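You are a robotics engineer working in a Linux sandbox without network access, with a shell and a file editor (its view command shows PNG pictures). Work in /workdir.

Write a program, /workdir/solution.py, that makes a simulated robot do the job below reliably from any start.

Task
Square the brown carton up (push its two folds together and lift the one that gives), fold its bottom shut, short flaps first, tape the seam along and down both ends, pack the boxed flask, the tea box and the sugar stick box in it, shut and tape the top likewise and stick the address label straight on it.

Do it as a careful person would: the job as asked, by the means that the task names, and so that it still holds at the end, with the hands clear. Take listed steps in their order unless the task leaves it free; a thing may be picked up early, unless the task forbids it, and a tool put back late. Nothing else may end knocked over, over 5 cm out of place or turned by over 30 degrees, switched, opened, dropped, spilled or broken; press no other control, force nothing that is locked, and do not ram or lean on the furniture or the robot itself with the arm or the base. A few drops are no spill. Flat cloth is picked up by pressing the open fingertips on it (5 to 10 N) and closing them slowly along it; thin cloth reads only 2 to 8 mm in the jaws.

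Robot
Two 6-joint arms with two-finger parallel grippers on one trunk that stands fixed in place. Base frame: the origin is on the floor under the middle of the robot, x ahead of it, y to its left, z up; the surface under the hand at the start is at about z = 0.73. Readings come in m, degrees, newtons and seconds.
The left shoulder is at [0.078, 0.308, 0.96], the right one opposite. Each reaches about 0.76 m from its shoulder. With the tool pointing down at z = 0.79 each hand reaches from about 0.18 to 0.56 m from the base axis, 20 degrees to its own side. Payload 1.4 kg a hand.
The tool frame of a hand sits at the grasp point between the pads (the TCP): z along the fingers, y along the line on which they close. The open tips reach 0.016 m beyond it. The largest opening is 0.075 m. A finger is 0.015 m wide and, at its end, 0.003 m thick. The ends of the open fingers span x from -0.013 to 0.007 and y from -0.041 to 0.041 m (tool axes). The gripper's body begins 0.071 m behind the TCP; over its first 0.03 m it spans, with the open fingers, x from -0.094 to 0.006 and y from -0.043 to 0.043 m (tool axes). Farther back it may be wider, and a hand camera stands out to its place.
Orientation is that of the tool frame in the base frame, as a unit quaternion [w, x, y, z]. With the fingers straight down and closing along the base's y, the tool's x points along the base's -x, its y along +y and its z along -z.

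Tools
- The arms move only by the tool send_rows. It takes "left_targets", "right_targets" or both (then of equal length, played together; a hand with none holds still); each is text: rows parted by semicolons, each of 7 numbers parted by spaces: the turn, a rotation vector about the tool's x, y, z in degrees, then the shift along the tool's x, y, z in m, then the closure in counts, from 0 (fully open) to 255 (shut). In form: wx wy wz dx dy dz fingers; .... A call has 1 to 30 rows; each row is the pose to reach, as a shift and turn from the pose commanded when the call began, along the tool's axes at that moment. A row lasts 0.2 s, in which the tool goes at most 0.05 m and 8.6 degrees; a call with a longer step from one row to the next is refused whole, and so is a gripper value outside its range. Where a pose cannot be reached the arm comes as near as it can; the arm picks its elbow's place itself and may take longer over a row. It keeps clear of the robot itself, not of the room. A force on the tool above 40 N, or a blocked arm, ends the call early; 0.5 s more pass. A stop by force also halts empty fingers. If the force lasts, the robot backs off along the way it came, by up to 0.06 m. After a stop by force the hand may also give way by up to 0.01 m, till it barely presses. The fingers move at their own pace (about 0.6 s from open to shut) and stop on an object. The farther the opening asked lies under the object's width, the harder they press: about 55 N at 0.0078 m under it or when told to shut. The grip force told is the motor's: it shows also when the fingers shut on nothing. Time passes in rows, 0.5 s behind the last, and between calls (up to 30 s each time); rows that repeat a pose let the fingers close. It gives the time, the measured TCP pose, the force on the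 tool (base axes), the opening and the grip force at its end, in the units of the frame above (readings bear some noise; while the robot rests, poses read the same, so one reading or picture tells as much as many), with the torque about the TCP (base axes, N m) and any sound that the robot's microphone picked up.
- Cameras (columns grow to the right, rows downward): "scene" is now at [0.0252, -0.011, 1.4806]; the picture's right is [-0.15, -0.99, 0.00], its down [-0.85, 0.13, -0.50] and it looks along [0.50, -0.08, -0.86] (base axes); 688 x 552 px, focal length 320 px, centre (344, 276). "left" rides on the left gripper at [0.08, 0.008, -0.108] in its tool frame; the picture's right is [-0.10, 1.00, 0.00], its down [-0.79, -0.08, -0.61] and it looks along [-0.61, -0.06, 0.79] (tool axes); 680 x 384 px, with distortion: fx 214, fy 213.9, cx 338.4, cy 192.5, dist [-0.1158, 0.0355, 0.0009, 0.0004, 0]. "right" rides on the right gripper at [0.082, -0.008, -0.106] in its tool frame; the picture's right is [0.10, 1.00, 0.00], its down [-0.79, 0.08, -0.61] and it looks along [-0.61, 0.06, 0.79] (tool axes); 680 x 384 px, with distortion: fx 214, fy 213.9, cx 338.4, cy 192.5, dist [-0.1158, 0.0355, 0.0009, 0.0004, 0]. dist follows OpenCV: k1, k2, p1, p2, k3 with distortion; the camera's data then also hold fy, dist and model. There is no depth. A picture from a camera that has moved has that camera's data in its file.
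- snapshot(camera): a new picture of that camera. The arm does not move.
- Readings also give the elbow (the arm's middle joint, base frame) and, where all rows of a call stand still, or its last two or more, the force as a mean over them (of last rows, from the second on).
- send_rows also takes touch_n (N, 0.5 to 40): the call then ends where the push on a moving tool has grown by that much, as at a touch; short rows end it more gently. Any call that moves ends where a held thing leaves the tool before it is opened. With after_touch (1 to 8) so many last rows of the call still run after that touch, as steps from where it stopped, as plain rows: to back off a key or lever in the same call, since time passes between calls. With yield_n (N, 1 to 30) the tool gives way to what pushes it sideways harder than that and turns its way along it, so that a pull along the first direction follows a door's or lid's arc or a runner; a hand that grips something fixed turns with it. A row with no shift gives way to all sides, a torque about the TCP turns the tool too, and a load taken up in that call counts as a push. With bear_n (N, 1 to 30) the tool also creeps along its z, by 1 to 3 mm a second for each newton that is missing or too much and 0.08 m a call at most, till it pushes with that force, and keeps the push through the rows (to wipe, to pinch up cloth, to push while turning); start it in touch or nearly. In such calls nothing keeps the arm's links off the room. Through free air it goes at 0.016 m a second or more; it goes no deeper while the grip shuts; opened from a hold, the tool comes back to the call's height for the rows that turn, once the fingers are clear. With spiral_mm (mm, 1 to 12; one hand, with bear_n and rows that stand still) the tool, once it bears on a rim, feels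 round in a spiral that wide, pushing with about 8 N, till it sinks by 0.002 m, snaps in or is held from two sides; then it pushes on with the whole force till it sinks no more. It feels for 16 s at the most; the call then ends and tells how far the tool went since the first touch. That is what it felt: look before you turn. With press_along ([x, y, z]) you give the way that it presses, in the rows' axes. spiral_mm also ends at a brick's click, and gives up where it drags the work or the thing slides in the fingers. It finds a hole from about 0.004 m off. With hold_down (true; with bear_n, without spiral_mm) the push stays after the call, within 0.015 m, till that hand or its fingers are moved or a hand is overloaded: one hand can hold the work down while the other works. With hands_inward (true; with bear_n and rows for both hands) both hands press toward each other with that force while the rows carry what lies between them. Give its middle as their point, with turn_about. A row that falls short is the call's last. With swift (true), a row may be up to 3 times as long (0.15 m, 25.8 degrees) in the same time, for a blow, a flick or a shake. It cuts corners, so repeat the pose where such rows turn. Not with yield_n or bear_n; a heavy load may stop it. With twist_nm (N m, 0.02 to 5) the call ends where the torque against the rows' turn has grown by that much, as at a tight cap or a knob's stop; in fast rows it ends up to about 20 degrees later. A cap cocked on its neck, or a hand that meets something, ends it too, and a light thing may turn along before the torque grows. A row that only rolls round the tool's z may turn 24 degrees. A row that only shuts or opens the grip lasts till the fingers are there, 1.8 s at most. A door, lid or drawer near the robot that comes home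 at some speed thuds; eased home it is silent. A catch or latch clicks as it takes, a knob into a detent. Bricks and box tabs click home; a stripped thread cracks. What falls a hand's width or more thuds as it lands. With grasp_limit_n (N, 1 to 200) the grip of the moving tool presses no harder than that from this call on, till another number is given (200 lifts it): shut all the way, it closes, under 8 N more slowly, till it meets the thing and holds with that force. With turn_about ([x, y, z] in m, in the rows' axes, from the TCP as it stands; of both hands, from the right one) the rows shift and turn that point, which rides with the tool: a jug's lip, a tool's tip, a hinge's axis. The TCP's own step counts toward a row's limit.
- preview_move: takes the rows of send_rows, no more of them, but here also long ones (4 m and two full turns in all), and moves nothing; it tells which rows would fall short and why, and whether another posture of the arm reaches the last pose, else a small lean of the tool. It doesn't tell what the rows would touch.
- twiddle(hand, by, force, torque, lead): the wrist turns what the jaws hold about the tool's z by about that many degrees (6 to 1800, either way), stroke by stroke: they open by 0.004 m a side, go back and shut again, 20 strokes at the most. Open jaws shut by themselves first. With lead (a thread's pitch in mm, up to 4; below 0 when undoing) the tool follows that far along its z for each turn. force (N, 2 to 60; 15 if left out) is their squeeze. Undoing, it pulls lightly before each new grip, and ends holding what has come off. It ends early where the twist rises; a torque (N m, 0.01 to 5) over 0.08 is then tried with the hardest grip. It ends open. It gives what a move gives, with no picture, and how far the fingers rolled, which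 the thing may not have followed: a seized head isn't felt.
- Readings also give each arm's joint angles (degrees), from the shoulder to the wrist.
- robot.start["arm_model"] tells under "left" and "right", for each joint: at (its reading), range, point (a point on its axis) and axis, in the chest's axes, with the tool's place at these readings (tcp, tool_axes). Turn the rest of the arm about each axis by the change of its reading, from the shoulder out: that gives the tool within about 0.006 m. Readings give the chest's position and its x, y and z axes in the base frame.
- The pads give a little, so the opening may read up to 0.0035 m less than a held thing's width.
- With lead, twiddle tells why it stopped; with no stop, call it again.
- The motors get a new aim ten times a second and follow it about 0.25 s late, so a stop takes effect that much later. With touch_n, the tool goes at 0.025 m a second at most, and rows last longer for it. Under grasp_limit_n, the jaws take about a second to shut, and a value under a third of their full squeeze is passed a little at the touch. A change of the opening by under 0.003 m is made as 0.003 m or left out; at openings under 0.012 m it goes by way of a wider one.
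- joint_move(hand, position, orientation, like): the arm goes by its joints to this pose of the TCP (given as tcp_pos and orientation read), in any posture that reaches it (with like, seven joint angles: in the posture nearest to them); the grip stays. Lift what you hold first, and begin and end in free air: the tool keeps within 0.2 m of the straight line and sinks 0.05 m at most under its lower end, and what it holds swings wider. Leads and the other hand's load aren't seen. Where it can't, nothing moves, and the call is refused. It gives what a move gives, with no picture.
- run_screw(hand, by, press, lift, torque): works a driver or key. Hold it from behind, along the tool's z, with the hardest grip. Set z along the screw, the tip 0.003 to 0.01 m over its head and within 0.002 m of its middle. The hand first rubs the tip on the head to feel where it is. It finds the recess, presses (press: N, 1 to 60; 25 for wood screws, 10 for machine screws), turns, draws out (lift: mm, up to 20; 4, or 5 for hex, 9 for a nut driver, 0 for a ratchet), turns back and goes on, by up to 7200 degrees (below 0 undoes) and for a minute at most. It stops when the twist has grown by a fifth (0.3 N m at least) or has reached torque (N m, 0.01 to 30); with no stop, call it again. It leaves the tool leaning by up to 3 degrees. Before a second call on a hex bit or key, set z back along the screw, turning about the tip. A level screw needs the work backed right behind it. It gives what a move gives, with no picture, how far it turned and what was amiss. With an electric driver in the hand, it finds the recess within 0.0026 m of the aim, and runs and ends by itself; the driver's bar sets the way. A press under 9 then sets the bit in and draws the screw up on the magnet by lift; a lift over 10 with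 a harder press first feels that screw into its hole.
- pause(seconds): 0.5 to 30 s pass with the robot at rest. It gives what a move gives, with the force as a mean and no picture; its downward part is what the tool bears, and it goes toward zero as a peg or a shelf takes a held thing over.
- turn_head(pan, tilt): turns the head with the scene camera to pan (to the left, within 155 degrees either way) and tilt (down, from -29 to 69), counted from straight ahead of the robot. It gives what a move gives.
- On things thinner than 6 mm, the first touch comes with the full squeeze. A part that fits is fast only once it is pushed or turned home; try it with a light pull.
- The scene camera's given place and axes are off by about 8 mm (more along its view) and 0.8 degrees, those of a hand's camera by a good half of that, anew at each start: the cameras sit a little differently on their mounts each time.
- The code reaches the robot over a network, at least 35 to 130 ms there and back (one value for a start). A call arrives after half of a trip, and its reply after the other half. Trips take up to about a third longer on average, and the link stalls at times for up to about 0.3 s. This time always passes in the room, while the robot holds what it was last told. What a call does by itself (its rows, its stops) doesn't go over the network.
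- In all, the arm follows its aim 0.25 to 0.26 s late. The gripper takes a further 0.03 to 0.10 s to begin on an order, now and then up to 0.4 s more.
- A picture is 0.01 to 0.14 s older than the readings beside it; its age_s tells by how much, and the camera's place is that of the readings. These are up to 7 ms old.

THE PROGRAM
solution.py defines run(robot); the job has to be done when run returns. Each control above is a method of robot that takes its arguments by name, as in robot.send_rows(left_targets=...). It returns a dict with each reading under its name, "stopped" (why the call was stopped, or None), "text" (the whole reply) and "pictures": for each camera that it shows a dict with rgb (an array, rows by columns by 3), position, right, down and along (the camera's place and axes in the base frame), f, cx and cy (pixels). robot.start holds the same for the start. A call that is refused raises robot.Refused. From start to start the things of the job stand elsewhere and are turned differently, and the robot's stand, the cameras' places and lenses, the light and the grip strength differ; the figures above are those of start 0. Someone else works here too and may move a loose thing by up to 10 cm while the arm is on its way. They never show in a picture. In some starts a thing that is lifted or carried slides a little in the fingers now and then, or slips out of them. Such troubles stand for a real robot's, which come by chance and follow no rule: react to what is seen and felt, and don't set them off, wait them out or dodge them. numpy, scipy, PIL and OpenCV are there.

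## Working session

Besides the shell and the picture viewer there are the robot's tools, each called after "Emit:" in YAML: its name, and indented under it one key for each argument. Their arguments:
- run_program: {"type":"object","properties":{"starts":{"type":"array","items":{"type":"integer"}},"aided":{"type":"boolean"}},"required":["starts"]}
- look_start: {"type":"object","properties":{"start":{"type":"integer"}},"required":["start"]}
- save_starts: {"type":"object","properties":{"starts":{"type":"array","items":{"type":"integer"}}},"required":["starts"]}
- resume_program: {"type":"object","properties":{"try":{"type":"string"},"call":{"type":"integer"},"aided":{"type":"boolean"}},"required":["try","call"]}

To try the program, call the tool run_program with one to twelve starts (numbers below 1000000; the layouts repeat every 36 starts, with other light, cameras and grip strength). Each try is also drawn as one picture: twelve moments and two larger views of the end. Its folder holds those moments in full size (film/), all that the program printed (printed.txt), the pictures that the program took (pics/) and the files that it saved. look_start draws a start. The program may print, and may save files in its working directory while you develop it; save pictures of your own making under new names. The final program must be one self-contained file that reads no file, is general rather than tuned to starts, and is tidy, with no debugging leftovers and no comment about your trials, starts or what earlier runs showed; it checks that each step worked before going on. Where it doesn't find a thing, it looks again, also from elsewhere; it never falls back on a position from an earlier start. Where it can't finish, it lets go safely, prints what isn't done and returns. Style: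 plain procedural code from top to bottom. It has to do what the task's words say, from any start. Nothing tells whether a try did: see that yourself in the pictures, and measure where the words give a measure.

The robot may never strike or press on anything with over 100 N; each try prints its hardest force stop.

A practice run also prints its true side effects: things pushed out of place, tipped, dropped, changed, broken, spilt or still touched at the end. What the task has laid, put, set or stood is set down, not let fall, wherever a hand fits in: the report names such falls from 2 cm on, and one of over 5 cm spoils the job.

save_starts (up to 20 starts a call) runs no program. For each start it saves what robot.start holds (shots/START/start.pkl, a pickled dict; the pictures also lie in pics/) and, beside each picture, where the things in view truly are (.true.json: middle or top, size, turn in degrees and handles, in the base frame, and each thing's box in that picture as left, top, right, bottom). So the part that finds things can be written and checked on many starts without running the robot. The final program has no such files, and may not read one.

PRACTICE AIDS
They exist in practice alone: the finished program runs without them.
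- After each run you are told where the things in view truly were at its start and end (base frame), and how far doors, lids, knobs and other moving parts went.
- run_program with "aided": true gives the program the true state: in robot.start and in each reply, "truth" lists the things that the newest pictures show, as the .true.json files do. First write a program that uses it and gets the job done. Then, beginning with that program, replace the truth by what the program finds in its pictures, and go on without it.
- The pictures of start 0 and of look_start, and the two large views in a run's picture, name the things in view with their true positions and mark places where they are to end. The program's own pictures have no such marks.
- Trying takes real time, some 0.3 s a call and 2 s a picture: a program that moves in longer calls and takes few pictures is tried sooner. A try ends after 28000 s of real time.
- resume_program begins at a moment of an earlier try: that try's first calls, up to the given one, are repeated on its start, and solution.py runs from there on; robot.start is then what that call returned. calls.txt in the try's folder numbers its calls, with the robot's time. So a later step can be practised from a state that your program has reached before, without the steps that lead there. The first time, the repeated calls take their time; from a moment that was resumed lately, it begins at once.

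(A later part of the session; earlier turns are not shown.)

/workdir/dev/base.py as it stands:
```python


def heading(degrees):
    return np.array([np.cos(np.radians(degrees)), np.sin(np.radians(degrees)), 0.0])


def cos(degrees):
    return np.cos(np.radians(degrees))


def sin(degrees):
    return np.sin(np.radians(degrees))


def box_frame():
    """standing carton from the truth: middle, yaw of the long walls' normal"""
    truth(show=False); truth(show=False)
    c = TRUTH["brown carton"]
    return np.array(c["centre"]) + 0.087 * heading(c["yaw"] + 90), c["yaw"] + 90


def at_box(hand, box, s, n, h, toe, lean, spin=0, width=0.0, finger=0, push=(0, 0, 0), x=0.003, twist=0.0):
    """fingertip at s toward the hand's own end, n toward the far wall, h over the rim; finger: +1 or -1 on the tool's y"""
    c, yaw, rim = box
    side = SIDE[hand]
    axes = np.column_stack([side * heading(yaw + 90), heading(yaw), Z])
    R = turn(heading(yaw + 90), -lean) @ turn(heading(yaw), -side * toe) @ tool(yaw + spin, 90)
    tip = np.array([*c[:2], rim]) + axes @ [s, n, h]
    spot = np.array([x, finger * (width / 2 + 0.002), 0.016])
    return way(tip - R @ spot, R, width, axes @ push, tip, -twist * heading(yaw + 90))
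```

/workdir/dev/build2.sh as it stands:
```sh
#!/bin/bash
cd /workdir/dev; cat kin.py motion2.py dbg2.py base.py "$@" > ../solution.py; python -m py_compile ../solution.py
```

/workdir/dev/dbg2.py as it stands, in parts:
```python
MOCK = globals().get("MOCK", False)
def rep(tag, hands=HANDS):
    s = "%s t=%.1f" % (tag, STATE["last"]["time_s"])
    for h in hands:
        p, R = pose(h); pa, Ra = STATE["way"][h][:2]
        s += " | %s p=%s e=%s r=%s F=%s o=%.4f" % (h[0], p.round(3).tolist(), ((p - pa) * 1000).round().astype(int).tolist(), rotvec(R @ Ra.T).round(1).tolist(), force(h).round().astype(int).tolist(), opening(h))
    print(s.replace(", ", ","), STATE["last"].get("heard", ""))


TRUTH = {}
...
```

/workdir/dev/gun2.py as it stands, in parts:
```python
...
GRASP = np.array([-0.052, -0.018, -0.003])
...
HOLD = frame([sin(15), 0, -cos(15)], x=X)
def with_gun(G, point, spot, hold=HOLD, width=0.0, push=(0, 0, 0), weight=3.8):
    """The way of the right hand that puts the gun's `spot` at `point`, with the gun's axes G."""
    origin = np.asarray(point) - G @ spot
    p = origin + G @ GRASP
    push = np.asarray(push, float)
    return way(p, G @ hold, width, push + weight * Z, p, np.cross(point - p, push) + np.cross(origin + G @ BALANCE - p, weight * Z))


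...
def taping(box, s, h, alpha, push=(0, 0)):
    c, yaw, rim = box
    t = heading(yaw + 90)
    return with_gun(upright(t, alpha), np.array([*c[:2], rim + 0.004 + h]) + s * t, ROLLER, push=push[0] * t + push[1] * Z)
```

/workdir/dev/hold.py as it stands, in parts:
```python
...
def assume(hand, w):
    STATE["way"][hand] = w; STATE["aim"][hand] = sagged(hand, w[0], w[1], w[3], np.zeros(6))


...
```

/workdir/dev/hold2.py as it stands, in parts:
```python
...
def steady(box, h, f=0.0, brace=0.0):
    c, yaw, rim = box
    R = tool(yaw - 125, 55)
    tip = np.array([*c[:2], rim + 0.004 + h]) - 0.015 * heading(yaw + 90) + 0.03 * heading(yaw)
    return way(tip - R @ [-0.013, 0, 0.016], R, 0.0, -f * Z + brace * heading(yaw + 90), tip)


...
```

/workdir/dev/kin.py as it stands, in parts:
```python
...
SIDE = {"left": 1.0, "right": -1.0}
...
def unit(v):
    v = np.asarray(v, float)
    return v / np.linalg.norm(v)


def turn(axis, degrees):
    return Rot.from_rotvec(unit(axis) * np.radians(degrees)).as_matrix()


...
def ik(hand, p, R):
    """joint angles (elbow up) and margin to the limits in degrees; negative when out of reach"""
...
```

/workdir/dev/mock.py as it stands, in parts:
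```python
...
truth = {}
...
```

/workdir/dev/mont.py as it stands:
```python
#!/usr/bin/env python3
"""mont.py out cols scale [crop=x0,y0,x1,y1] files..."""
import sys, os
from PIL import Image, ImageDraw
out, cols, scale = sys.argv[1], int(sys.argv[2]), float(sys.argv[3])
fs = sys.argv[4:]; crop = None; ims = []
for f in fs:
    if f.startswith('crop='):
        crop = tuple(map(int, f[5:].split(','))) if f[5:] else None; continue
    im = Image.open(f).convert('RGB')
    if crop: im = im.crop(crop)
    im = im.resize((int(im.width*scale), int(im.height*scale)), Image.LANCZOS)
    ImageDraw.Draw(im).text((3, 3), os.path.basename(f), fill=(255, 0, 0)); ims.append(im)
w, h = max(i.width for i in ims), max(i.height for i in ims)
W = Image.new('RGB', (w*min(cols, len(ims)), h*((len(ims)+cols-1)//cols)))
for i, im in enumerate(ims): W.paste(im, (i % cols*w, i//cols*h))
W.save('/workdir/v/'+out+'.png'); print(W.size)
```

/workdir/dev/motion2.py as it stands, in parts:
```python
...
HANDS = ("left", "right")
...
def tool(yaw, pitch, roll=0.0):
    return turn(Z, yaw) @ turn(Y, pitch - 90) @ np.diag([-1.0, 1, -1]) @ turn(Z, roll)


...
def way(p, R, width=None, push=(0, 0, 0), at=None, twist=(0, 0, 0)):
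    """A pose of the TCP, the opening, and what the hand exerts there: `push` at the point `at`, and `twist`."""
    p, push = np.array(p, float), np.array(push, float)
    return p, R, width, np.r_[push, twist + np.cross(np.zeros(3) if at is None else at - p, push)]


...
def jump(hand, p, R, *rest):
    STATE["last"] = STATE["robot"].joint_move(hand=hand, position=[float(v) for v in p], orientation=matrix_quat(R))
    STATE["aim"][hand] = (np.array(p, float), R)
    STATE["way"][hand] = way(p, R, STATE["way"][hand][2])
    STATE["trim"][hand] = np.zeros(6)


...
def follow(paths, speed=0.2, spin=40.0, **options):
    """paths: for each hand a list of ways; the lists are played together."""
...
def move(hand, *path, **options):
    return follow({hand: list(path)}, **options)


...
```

Emit:
resume_program:
  try: "065_start22"
  call: 200
  aided: true

```text
start 22: the program ran to its end; ended at 294 s after 19 calls; force stops 0; side effects: wp gun is still touched; picture: runs/066_start22/film.png
truly, at the start (base frame, m): brown carton middle [0.445, -0.163, 0.732], turned -85.0 degrees; boxed flask middle [0.38, 0.192, 0.757], turned -95.0 degrees; brown carton inside top [0.401, -0.167, 0.818], turned -85.0 degrees; tea box middle [0.498, 0.166, 0.751], turned -114.0 degrees; sugar stick box middle [0.627, 0.003, 0.747], turned 144.0 degrees; address label middle [0.614, 0.207, 0.805], turned -104.0 degrees; brown carton left bottom flap middle [0.353, -0.136, 0.739], turned to 0.0 degrees (shut 90.0, open 0.0); brown carton front bottom flap middle [0.352, -0.171, 0.732], turned to 0.0 degrees (shut 90.0, open 0.0); brown carton left wall middle [0.442, -0.128, 0.739], turned to 2.0 degrees (shut 90.0, open 0.0); brown carton back bottom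 flap middle [0.366, -0.34, 0.742], turned to 0.0 degrees (shut 90.0, open 0.0); brown carton left top flap middle [0.532, -0.12, 0.739], turned to 0.0 degrees (shut 90.0, open 0.0); brown carton back wall middle [0.459, -0.332, 0.742], turned to 178.0 degrees (shut 90.0, open 0.0); brown carton front top flap middle [0.539, -0.155, 0.732], turned to 0.0 degrees (shut 90.0, open 0.0); brown carton back top flap middle [0.553, -0.324, 0.742], turned to 0.0 degrees (shut 90.0, open 0.0)
truly, at the end (base frame, m): brown carton middle [0.425, -0.172, 0.866], turned -26.0 degrees; boxed flask middle [0.392, 0.387, 0.757], turned 174.0 degrees; brown carton inside top [0.463, -0.094, 0.911], turned -26.0 degrees; tea box middle [0.491, 0.168, 0.751], turned -120.0 degrees; sugar stick box middle [0.491, 0.302, 0.747], turned 177.0 degrees; address label middle [0.608, 0.232, 0.805], turned -118.0 degrees; red tape gun middle [0.617, -0.208, 1.118], turned 123.0 degrees; brown carton back bottom flap middle [0.487, -0.057, 0.917], turned to 89.6 degrees (shut 90.0, open 0.0); brown carton left bottom flap middle [0.394, -0.062, 0.913], turned to 89.9 degrees (shut 90.0, open 0.0); brown carton back wall middle [0.506, -0.018, 0.866], turned to 92.0 degrees (shut 90.0, open 0.0); brown carton left wall middle [0.356, -0.042, 0.866], turned to 88.0 degrees (shut 90.0, open 0.0); brown carton front bottom flap middle [0.444, -0.133, 0.917], turned to 90.2 degrees (shut 90.0, open 0.0); brown carton back top flap middle [0.506, -0.018, 0.773], turned to 0.2 degrees (shut 90.0, open 0.0); brown carton left top flap middle [0.356, -0.042, 0.777], turned to 0.0 degrees (shut 90.0, open 0.0); label feeder middle [0.631, 0.22, 0.767], turned -118.0 degrees; brown carton front top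 flap middle [0.425, -0.172, 0.773], turned to 0.2 degrees (shut 90.0, open 0.0)
truly, parts that move: brown carton left bottom flap turns from 90 (shut) to 0 (open) degrees: 0 at the start, 0 to 90 on the way, 89.9 at the end; brown carton front bottom flap turns from 90 (shut) to 0 (open) degrees: 0 at the start, 0 to 90.3 on the way, 90.2 at the end; brown carton left wall turns from 90 (shut) to 0 (open) degrees: 2 at the start, 2 to 88 on the way, 88 at the end; brown carton back bottom flap turns from 90 (shut) to 0 (open) degrees: 0 at the start, 0 to 89.6 on the way, 89.6 at the end; brown carton left top flap turns from 90 (shut) to 0 (open) degrees: 0 at the start, 0 to 0 on the way, 0 at the end; brown carton back wall turns from 90 (shut) to 0 (open) degrees: 178 at the start, 92 to 178 on the way, 92 at the end; brown carton front top flap turns from 90 (shut) to 0 (open) degrees: 0 at the start, -2.1 to 0.2 on the way, 0.2 at the end; brown carton back top flap turns from 90 (shut) to 0 (open) degrees: 0 at the start, 0 to 2.7 on the way, 0.2 at the end
[ 0.4472 -0.0859  0.866 ] 61.0
steady t=269.2 | l p=[0.463,-0.041,0.931] e=[-3,9,4] r=[1.2,0.2,0.3] F=[0,1,18] o=0.0000 
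   T: kb=89 fb=90 lb=89 lw=88 ([0.405, -0.162, 0.866], -29.0, 90)
edge [0.101 0.005 0.01 ] [ 1. -1.  2.] 
edge [0.11  0.003 0.01 ] [1. 0. 2.] rip
edge [0.12  0.001 0.01 ] [2. 1. 1.] 
edge [ 0.144 -0.016 -0.023] [ 1.  0. -4.] 
wall [ 0.121  0.002 -0.028] [-6.  6. -2.] rip
   T: kb=89 fb=90 lb=89 lw=88 ([0.418, -0.17, 0.866], -27.0, 90)
up [ 0.12  -0.002 -0.018] [-5.  4. -6.] rip
down [ 0.121 -0.    -0.065] [-4.  2. -2.] rip
   T: kb=89 fb=90 lb=89 lw=88 ([0.418, -0.17, 0.866], -27.0, 90)
tilt [ 0.119  0.017 -0.047] [-10.   2.  -3.] snap
away [ 0.157 -0.005  0.035] [ 0. -1. -6.] 
clear [-0.153 -0.028  0.063] [-3.  1. -7.] 
   T: kb=89 fb=90 lb=89 lw=88 ([0.425, -0.172, 0.866], -26.0, 90)
```

```bash
cd /workdir; python dev/mont.py out 4 1.4 crop=190,130,480,430 $(ls runs/066_start22/pics/*scene.png | tail -4)
```

```text
(1624, 420)
```

View /workdir/v/out.png

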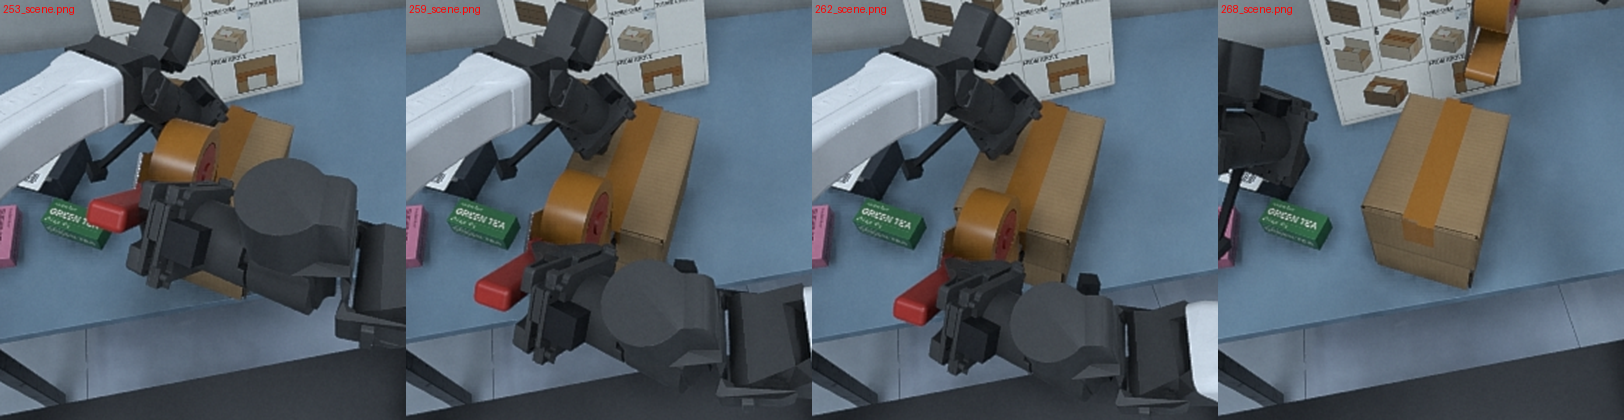

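```bash
cd /workdir/dev
cat > flip.py <<'E'


def lay_gun(point, yaw):
    def at(rise=0.0, width=0.0, weight=0.0):
        return with_gun(turn(Z, yaw), np.array([*point[:2], 0.756 + rise]), GRASP, HOLD, width, weight=weight)
    move("right", at(0.25, weight=3.8), at(0.03, weight=3.8), speed=0.15)
    move("right", at(0.0, weight=3.8), at(-0.004), speed=0.05); rep("laid", ["right"])
    move("right", at(0, 0.05), at(0, 0.05), at(0, 0.05), at(0.09, 0.05), speed=0.1)


def reaching(hand, tip, R0, least=0, margin=7):
    """R0 leaned away from the shoulder just as far as the arm needs it"""
    axis = np.cross(tip - [0.06, 0.3 * SIDE[hand], 0], Z)
    leans = range(least, 75, 2)
    margins = [min(ik(hand, tip - turn(axis, lean) @ R0 @ [0, 0, 0.016], turn(axis, lean) @ R0)[1], margin) for lean in leans]
    return turn(axis, leans[int(np.argmax(margins))]) @ R0


def drag(c, yaw, goal, goal_yaw, z, spots=(0.08, -0.06), f=4):
    """Two fingertips press on the carton and lead it to its place."""
    def tip(hand, part):
        a = yaw + (goal_yaw - yaw) * part
        return np.array([*(c[:2] + (goal[:2] - c[:2]) * part), z]) + spots[hand == "right"] * heading(a + 90)
    def at(hand, part, h=0.0, f=0.0):
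        point = tip(hand, part)
        out = point - [0.06, 0.3 * SIDE[hand], 0]
        R = reaching(hand, point + 0.05 * Z, tool(np.degrees(np.arctan2(out[1], out[0])), 90), 20)
        pull = unit(tip(hand, 1.01 * part + 0.01) - point + 1e-9) * 0.35 * f * (part > 0)
        return way(point + h * Z - R @ [-0.013, 0, 0.016], R, 0.0, pull - f * Z, point)
    for hand in HANDS:
        jump(hand, *at(hand, 0, 0.06))
    follow({h: [at(h, 0, 0.01), at(h, 0, 0, f)] for h in HANDS}, speed=0.08, grasp_limit_n=200); rep("pressed")
    follow({h: [at(h, part, 0, f) for part in np.linspace(0.1, 1, 10)] for h in HANDS}, speed=0.08); rep("dragged")
    follow({h: [at(h, 1), at(h, 1, 0.05)] for h in HANDS}, speed=0.1)


def tumble(c, yaw, goal, goal_yaw, far, high, toe=45, first=22, f=6):
    """c, goal: the point between the fingertips; far, high: the carton's extent beyond and under it"""
    def at(hand, k, gap, rise=0.0, f=0.0):
        side = SIDE[hand]
        a = yaw + (goal_yaw - yaw) * k / 90
        t = side * heading(a + 90)
        R = turn(Z, a) @ turn(Y, first + k - 90) @ turn(X, -side * toe) @ np.diag([-1.0, 1, -1])
        tip = np.array([*(c[:2] + (goal[:2] - c[:2]) * k / 90), 0.73 + far * sin(k) + high * cos(k) + rise]) + (0.126 + gap) * t
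        return way(tip - R @ [-0.003, 0, 0.016], R, 0.0, -f * t + 0.5 * Z * (rise > 0), tip)
    for hand in HANDS:
        jump(hand, *at(hand, 0, 0.05, 0.06))
    follow({h: [at(h, 0, 0.03), at(h, 0, 0.008)] for h in HANDS}, speed=0.12)
    follow({h: [at(h, 0, 0, 0, f)] for h in HANDS}, speed=0.06); rep("squeeze"); truth()
    follow({h: [at(h, k, 0, 0.02, f) for k in (0, 15, 30, 45)] for h in HANDS}, speed=0.08, spin=30); truth()
    follow({h: [at(h, k, 0, 0.02, f) for k in (60, 75, 90)] + [at(h, 90, 0, -0.005, f)] for h in HANDS}, speed=0.08, spin=30); rep("down"); truth()
    follow({h: [at(h, 90, 0), at(h, 90, 0.04), at(h, 70, 0.06, 0.03)] for h in HANDS}, speed=0.1); truth()
E
cat > ex32.py <<'E'


def main(robot):
    c, yaw = box_frame(); print(c, yaw)
    assume("right", taping((np.array([0.4472, -0.0859, 0]), 61, 0.917), -0.2, 0.12, 0))
    lay_gun([0.40, -0.60], 60)
    goal = np.array([0.43, -0.12, 0])
    drag(c, yaw, goal, 5, 0.921)
    c, yaw = box_frame(); print(c, yaw)
    if MOCK: c, yaw = goal, 5
    tumble(c, yaw, goal, 5, 0.0885, 0.131)
    t = TRUTH["brown carton"]; print(t)
E
./build2.sh gun2.py flip.py ex32.py; python mock.py ../runs/066_start22; tail -2 ../runs/066_start22/calls.txt
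```

```text
dry run ok
218 293.9 s send_rows
219 294.0 s snapshotTraceback (most recent call last):
  File "/workdir/dev/mock.py", line 28, in <module>
    with contextlib.redirect_stdout(out): ns['run'](Robot())
                                          ~~~~~~~~~^^^^^^^^^
  File "/workdir/solution.py", line 260, in run
    main(robot)
    ~~~~^^^^^^^
  File "/workdir/solution.py", line 424, in main
    assume("right", taping((np.array([0.4472, -0.0859, 0]), 61, 0.917), -0.2, 0.12, 0))
    ^^^^^^
NameError: name 'assume' is not defined
```

```bash
cd /workdir/dev; ./build2.sh hold.py gun2.py flip.py ex32.py; python mock.py ../runs/066_start22
```

```text
REACH right (np.float64(-70.2615110842102), 6) 29 [ 0.529  -0.3132  1.1463] [ -19.4375   54.2397   13.7608  144.8963   28.3827 -172.5513]
REACH right (np.float64(-14.943853894182794), 8) 11 [ 0.4431 -0.234   0.862 ] [ -6.2556  72.8754  38.4495 102.9439  46.1504 -14.3945]
REACH right (np.float64(-26.12058062491522), 3) 8 [ 0.4469 -0.2965  0.8301] [-12.4406  87.4441  13.7608 114.1206  53.4725 -20.232 ]
```

```bash
cd /workdir/dev; python - <<'E'
s=open('flip.py').read()
s=s.replace("turn(Y, first + k - 90)","turn(Y, first + min(k, 62) - 90)").replace("first=22","first=24")
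s=s.replace("""[at(h, k, 0, 0.02, f) for k in (60, 75, 90)] + [at(h, 90, 0, -0.005, f)]""","""[at(h, 62, 0, 0.02, f)] + [at(h, k, 0, -0.002, f) for k in (62, 75, 90)] + [at(h, 90, 0, -0.008, f)]""").replace("at(h, 70, 0.06, 0.03)","at(h, 90, 0.05, 0.04)")
s=s.replace("""    move("right", at(0.25, weight=3.8), at(0.03, weight=3.8), speed=0.15)""","""    jump("right", *at(0.2))
    move("right", at(0.03, weight=3.8), speed=0.15)""")
open('flip.py','w').write(s)
s=open('ex32.py').read()
s=s.replace("""    t = TRUTH["brown carton"]; print(t)""","""    c = (np.array(TRUTH["left wall"]["centre"]) + TRUTH["right wall"]["centre"]) / 2 if "right wall" in TRUTH else goal
    print(c, TRUTH["brown carton"])
    tumble(goal, 5, goal, 5, 0.06, 0.0885)
    print(TRUTH["brown carton"])""")
open('ex32.py','w').write(s)
E
./build2.sh hold.py gun2.py flip.py ex32.py; python mock.py ../runs/066_start22
```

```text
JUMP UNREACHABLE right [ 0.4   -0.6    0.956] [-52.  60.  25. 102.  76.  68.] -13.6 line 403
REACH right (np.float64(-3.1514156484520583), 0) 6 [ 0.4009 -0.599   0.9301] [-51.5329  54.9069  39.611   91.1514  75.5635  67.7984]
```

Emit:
resume_program:
  try: "066_start22"
  call: 219
  aided: true

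```text
start 22: the program crashed; ended at 294 s after 3 calls; force stops 0; side effects: wp gun is still touched; picture: runs/067_start22/film.png
truly, at the start (base frame, m): brown carton middle [0.445, -0.163, 0.732], turned -85.0 degrees; boxed flask middle [0.38, 0.192, 0.757], turned -95.0 degrees; brown carton inside top [0.401, -0.167, 0.818], turned -85.0 degrees; tea box middle [0.498, 0.166, 0.751], turned -114.0 degrees; sugar stick box middle [0.627, 0.003, 0.747], turned 144.0 degrees; address label middle [0.614, 0.207, 0.805], turned -104.0 degrees; brown carton left bottom flap middle [0.353, -0.136, 0.739], turned to 0.0 degrees (shut 90.0, open 0.0); brown carton front bottom flap middle [0.352, -0.171, 0.732], turned to 0.0 degrees (shut 90.0, open 0.0); brown carton left wall middle [0.442, -0.128, 0.739], turned to 2.0 degrees (shut 90.0, open 0.0); brown carton back bottom flap middle [0.366, -0.34, 0.742], turned to 0.0 degrees (shut 90.0, open 0.0); brown carton left top flap middle [0.532, -0.12, 0.739], turned to 0.0 degrees (shut 90.0, open 0.0); brown carton back wall middle [0.459, -0.332, 0.742], turned to 178.0 degrees (shut 90.0, open 0.0); brown carton front top flap middle [0.539, -0.155, 0.732], turned to 0.0 degrees (shut 90.0, open 0.0); brown carton back top flap middle [0.553, -0.324, 0.742], turned to 0.0 degrees (shut 90.0, open 0.0)
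truly, at the end (base frame, m): brown carton middle [0.425, -0.172, 0.866], turned -26.0 degrees; boxed flask middle [0.392, 0.387, 0.757], turned 174.0 degrees; brown carton inside top [0.463, -0.094, 0.911], turned -26.0 degrees; tea box middle [0.491, 0.168, 0.751], turned -120.0 degrees; sugar stick box middle [0.491, 0.302, 0.747], turned 177.0 degrees; address label middle [0.608, 0.232, 0.805], turned -118.0 degrees; red tape gun middle [0.616, -0.209, 1.127], turned -168.0 degrees; brown carton back bottom flap middle [0.487, -0.057, 0.917], turned to 89.6 degrees (shut 90.0, open 0.0); brown carton left bottom flap middle [0.394, -0.062, 0.913], turned to 89.9 degrees (shut 90.0, open 0.0); brown carton back wall middle [0.506, -0.018, 0.866], turned to 92.0 degrees (shut 90.0, open 0.0); brown carton left wall middle [0.356, -0.042, 0.866], turned to 88.0 degrees (shut 90.0, open 0.0); brown carton front bottom flap middle [0.444, -0.133, 0.917], turned to 90.2 degrees (shut 90.0, open 0.0); brown carton back top flap middle [0.506, -0.018, 0.773], turned to 0.2 degrees (shut 90.0, open 0.0); brown carton left top flap middle [0.356, -0.042, 0.777], turned to 0.0 degrees (shut 90.0, open 0.0); label feeder middle [0.631, 0.22, 0.767], turned -118.0 degrees; brown carton front top flap middle [0.425, -0.172, 0.773], turned to 0.2 degrees (shut 90.0, open 0.0)
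truly, parts that move: brown carton left bottom flap turns from 90 (shut) to 0 (open) degrees: 0 at the start, 0 to 90 on the way, 89.9 at the end; brown carton front bottom flap turns from 90 (shut) to 0 (open) degrees: 0 at the start, 0 to 90.2 on the way, 90.2 at the end; brown carton left wall turns from 90 (shut) to 0 (open) degrees: 2 at the start, 2 to 88 on the way, 88 at the end; brown carton back bottom flap turns from 90 (shut) to 0 (open) degrees: 0 at the start, 0 to 89.6 on the way, 89.6 at the end; brown carton left top flap turns from 90 (shut) to 0 (open) degrees: 0 at the start, 0 to 0 on the way, 0 at the end; brown carton back wall turns from 90 (shut) to 0 (open) degrees: 178 at the start, 92 to 178 on the way, 92 at the end; brown carton front top flap turns from 90 (shut) to 0 (open) degrees: 0 at the start, 0 to 0.2 on the way, 0.2 at the end; brown carton back top flap turns from 90 (shut) to 0 (open) degrees: 0 at the start, 0 to 0.5 on the way, 0.2 at the end
[ 0.4631 -0.0938  0.866 ] 64.0
Traceback (most recent call last):
  File "solution.py", line 260, in run
    main(robot)
    ~~~~^^^^^^^
  File "solution.py", line 456, in main
    lay_gun([0.40, -0.60], 60)
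    ~~~~~~~^^^^^^^^^^^^^^^^^^^
  File "solution.py", line 403, in lay_gun
    jump("right", *at(0.2))
    ~~~~^^^^^^^^^^^^^^^^^^^
  File "solution.py", line 159, in jump
    STATE["last"] = STATE["robot"].joint_move(hand=hand, position=[float(v) for v in p], orientation=matrix_quat(R))
                    ~~~~~~~~~~~~~~~~~~~~~~~~~^^^^^^^^^^^^^^^^^^^^^^^^^^^^^^^^^^^^^^^^^^^^^^^^^^^^^^^^^^^^^^^^^^^^^^^
Refused: it found no way there; nothing moved
```

```bash
cd /workdir; python dev/mont.py out 4 1.1 crop=170,130,530,450 $(ls runs/067_start22/pics/*scene.png | tail -9 | head -9)
```

```text
(1188, 352)
```

View /workdir/v/out.png

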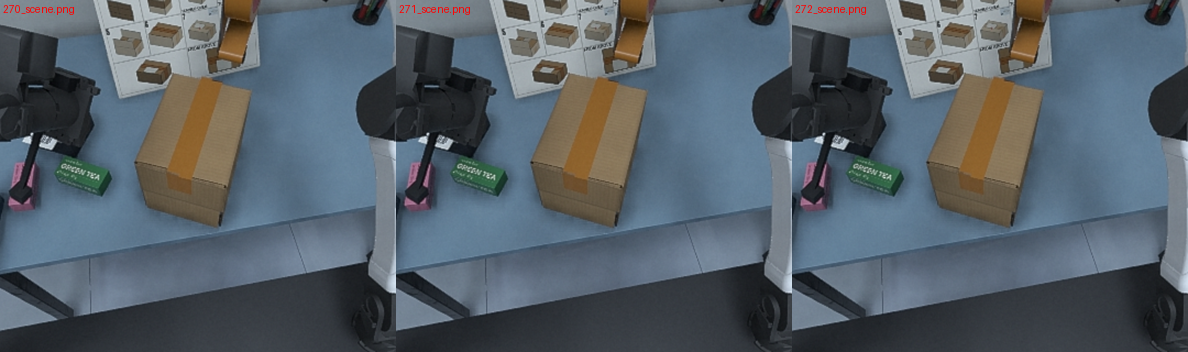

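```bash
cd /workdir; ls dev runs | head -150
```

```text
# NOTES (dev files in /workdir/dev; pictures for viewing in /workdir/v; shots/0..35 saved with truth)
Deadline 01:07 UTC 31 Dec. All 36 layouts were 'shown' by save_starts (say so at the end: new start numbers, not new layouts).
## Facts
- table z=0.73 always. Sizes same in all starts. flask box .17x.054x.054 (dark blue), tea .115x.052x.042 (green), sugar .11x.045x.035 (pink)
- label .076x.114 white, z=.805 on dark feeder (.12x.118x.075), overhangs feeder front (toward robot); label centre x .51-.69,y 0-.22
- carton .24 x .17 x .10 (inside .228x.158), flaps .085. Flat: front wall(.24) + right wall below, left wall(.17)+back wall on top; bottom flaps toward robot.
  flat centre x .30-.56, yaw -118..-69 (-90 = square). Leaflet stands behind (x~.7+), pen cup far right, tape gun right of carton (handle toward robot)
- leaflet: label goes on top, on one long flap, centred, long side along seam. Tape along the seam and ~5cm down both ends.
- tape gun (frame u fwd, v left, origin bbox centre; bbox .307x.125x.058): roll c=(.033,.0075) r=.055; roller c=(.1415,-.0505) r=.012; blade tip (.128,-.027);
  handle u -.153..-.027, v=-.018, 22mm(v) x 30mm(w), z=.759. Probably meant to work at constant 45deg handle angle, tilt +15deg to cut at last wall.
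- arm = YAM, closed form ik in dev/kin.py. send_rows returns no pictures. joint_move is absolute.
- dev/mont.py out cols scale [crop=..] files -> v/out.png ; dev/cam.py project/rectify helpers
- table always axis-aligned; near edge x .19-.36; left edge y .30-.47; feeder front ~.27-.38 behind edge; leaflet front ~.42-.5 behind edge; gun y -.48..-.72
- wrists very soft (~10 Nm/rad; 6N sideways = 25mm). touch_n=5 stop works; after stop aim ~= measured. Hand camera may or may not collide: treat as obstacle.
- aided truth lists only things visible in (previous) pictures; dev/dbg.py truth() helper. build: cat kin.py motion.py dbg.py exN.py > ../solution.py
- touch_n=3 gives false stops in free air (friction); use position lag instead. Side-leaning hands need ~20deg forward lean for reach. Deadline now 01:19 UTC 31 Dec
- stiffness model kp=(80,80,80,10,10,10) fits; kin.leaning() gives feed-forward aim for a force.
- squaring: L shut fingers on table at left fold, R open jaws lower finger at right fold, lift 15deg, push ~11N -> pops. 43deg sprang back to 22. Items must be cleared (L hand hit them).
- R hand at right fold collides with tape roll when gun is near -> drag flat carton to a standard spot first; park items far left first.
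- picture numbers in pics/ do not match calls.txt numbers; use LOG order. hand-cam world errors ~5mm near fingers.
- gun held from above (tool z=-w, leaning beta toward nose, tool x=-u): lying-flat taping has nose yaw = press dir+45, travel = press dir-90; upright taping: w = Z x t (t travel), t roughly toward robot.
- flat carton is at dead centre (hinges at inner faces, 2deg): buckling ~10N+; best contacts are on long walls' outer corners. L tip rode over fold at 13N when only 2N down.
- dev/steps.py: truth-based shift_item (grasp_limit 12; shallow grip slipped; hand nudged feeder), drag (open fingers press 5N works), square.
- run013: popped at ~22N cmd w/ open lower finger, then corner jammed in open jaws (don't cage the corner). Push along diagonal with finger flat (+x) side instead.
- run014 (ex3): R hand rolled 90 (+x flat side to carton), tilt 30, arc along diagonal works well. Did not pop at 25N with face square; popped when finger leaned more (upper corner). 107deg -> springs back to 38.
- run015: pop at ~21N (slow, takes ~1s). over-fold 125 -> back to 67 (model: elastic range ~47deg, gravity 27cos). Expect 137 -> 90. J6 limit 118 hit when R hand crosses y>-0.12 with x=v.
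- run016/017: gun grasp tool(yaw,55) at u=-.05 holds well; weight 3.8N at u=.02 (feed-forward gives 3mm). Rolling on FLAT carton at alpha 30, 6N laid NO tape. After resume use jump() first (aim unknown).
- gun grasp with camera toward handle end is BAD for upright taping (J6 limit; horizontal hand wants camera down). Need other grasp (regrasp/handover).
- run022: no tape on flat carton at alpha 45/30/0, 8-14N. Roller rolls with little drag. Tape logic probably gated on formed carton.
pitch range by z (rows) and radial distance of TCP from J1 (cols)
           0.20      0.25      0.30      0.35      0.40      0.45      0.50      0.55      0.60      0.65      0.70
0.75    60..150   46..140   34..130   30..120   24..110   18.. 98   12.. 86    6.. 74    0.. 62  -10.. 50  -22.. 36
0.80    54..146   44..136   30..126   22..116   18..108   14.. 98   10.. 86    4.. 74   -2.. 62  -12.. 50  -30.. 36
0.85    44..138   38..128   28..120   16..112   12..102    8.. 94    4.. 82    0.. 70   -6.. 60  -14.. 48  -36.. 34
0.90    30..128   28..120   20..112    8..104    6.. 98    2.. 88    0.. 78   -6.. 68  -10.. 56  -18.. 44  -30.. 32
0.95    22..112   16..108   12..102    0.. 96   -2.. 90   -4.. 84   -6.. 74  -10.. 62  -14.. 52  -22.. 40  -32.. 28
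1.00    14.. 96    4.. 96    2.. 92  -10.. 88  -10.. 82  -10.. 76  -12.. 68  -16.. 56  -20.. 46  -26.. 36  -38.. 24
1.05     8.. 82   -8.. 82  -10.. 82  -18.. 78  -16.. 74  -18.. 68  -18.. 60  -22.. 50  -26.. 40  -32.. 30  -44.. 18
1.10    -2.. 68  -20.. 70  -22.. 70  -26.. 68  -24.. 66  -24.. 60  -26.. 52  -28.. 42  -32.. 34  -38.. 24  -56.. 12
1.15   -14.. 56  -32.. 60  -36.. 60  -34.. 58  -32.. 56  -30.. 50  -32.. 42  -34.. 34  -38.. 26  -44.. 16  -56..  4
dev:
base.py
build.sh
build2.sh
cam.py
coll.py
dbg.py
dbg2.py
ex1.py
ex10.py
ex11.py
ex12.py
ex13.py
ex14.py
ex15.py
ex16.py
ex17.py
ex18.py
ex19.py
ex2.py
ex20.py
ex21.py
ex22.py
ex23.py
ex24.py
ex25.py
ex26.py
ex27.py
ex28.py
ex29.py
ex3.py
ex30.py
ex31.py
ex32.py
ex4.py
ex5.py
ex6.py
ex7.py
ex8.py
ex9.py
flaps.py
flip.py
gun.py
gun2.py
hold.py
hold2.py
kin.py
lookat.py
mock.py
mont.py
motion.py
motion2.py
steps.py
steps2.py
steps3.py
steps4.py
steps5.py
steps6.py
t.py

runs:
003_start25
004_start25
005_start25
006_start25
007_start29
008_start29
009_start29
010_start29
011_start22
012_start22
013_start22
014_start22
015_start22
016_start22
017_start22
018_start22
019_start22
020_start22
021_start22
022_start22
023_start22
024_start22
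025_start22
026_start22
027_start22
028_start22
029_start22
030_start22
031_start22
032_start22
033_start22
034_start22
035_start22
036_start22
037_start22
038_start22
039_start22
040_start22
041_start22
042_start22
043_start22
044_start22
045_start22
046_start22
047_start22
048_start22
049_start22
050_start22
051_start22
052_start22
053_start22
054_start22
055_start22
056_start22
057_start22
058_start22
059_start22
060_start22
061_start22
062_start22
063_start22
064_start22
065_start22
066_start22
067_start22
```

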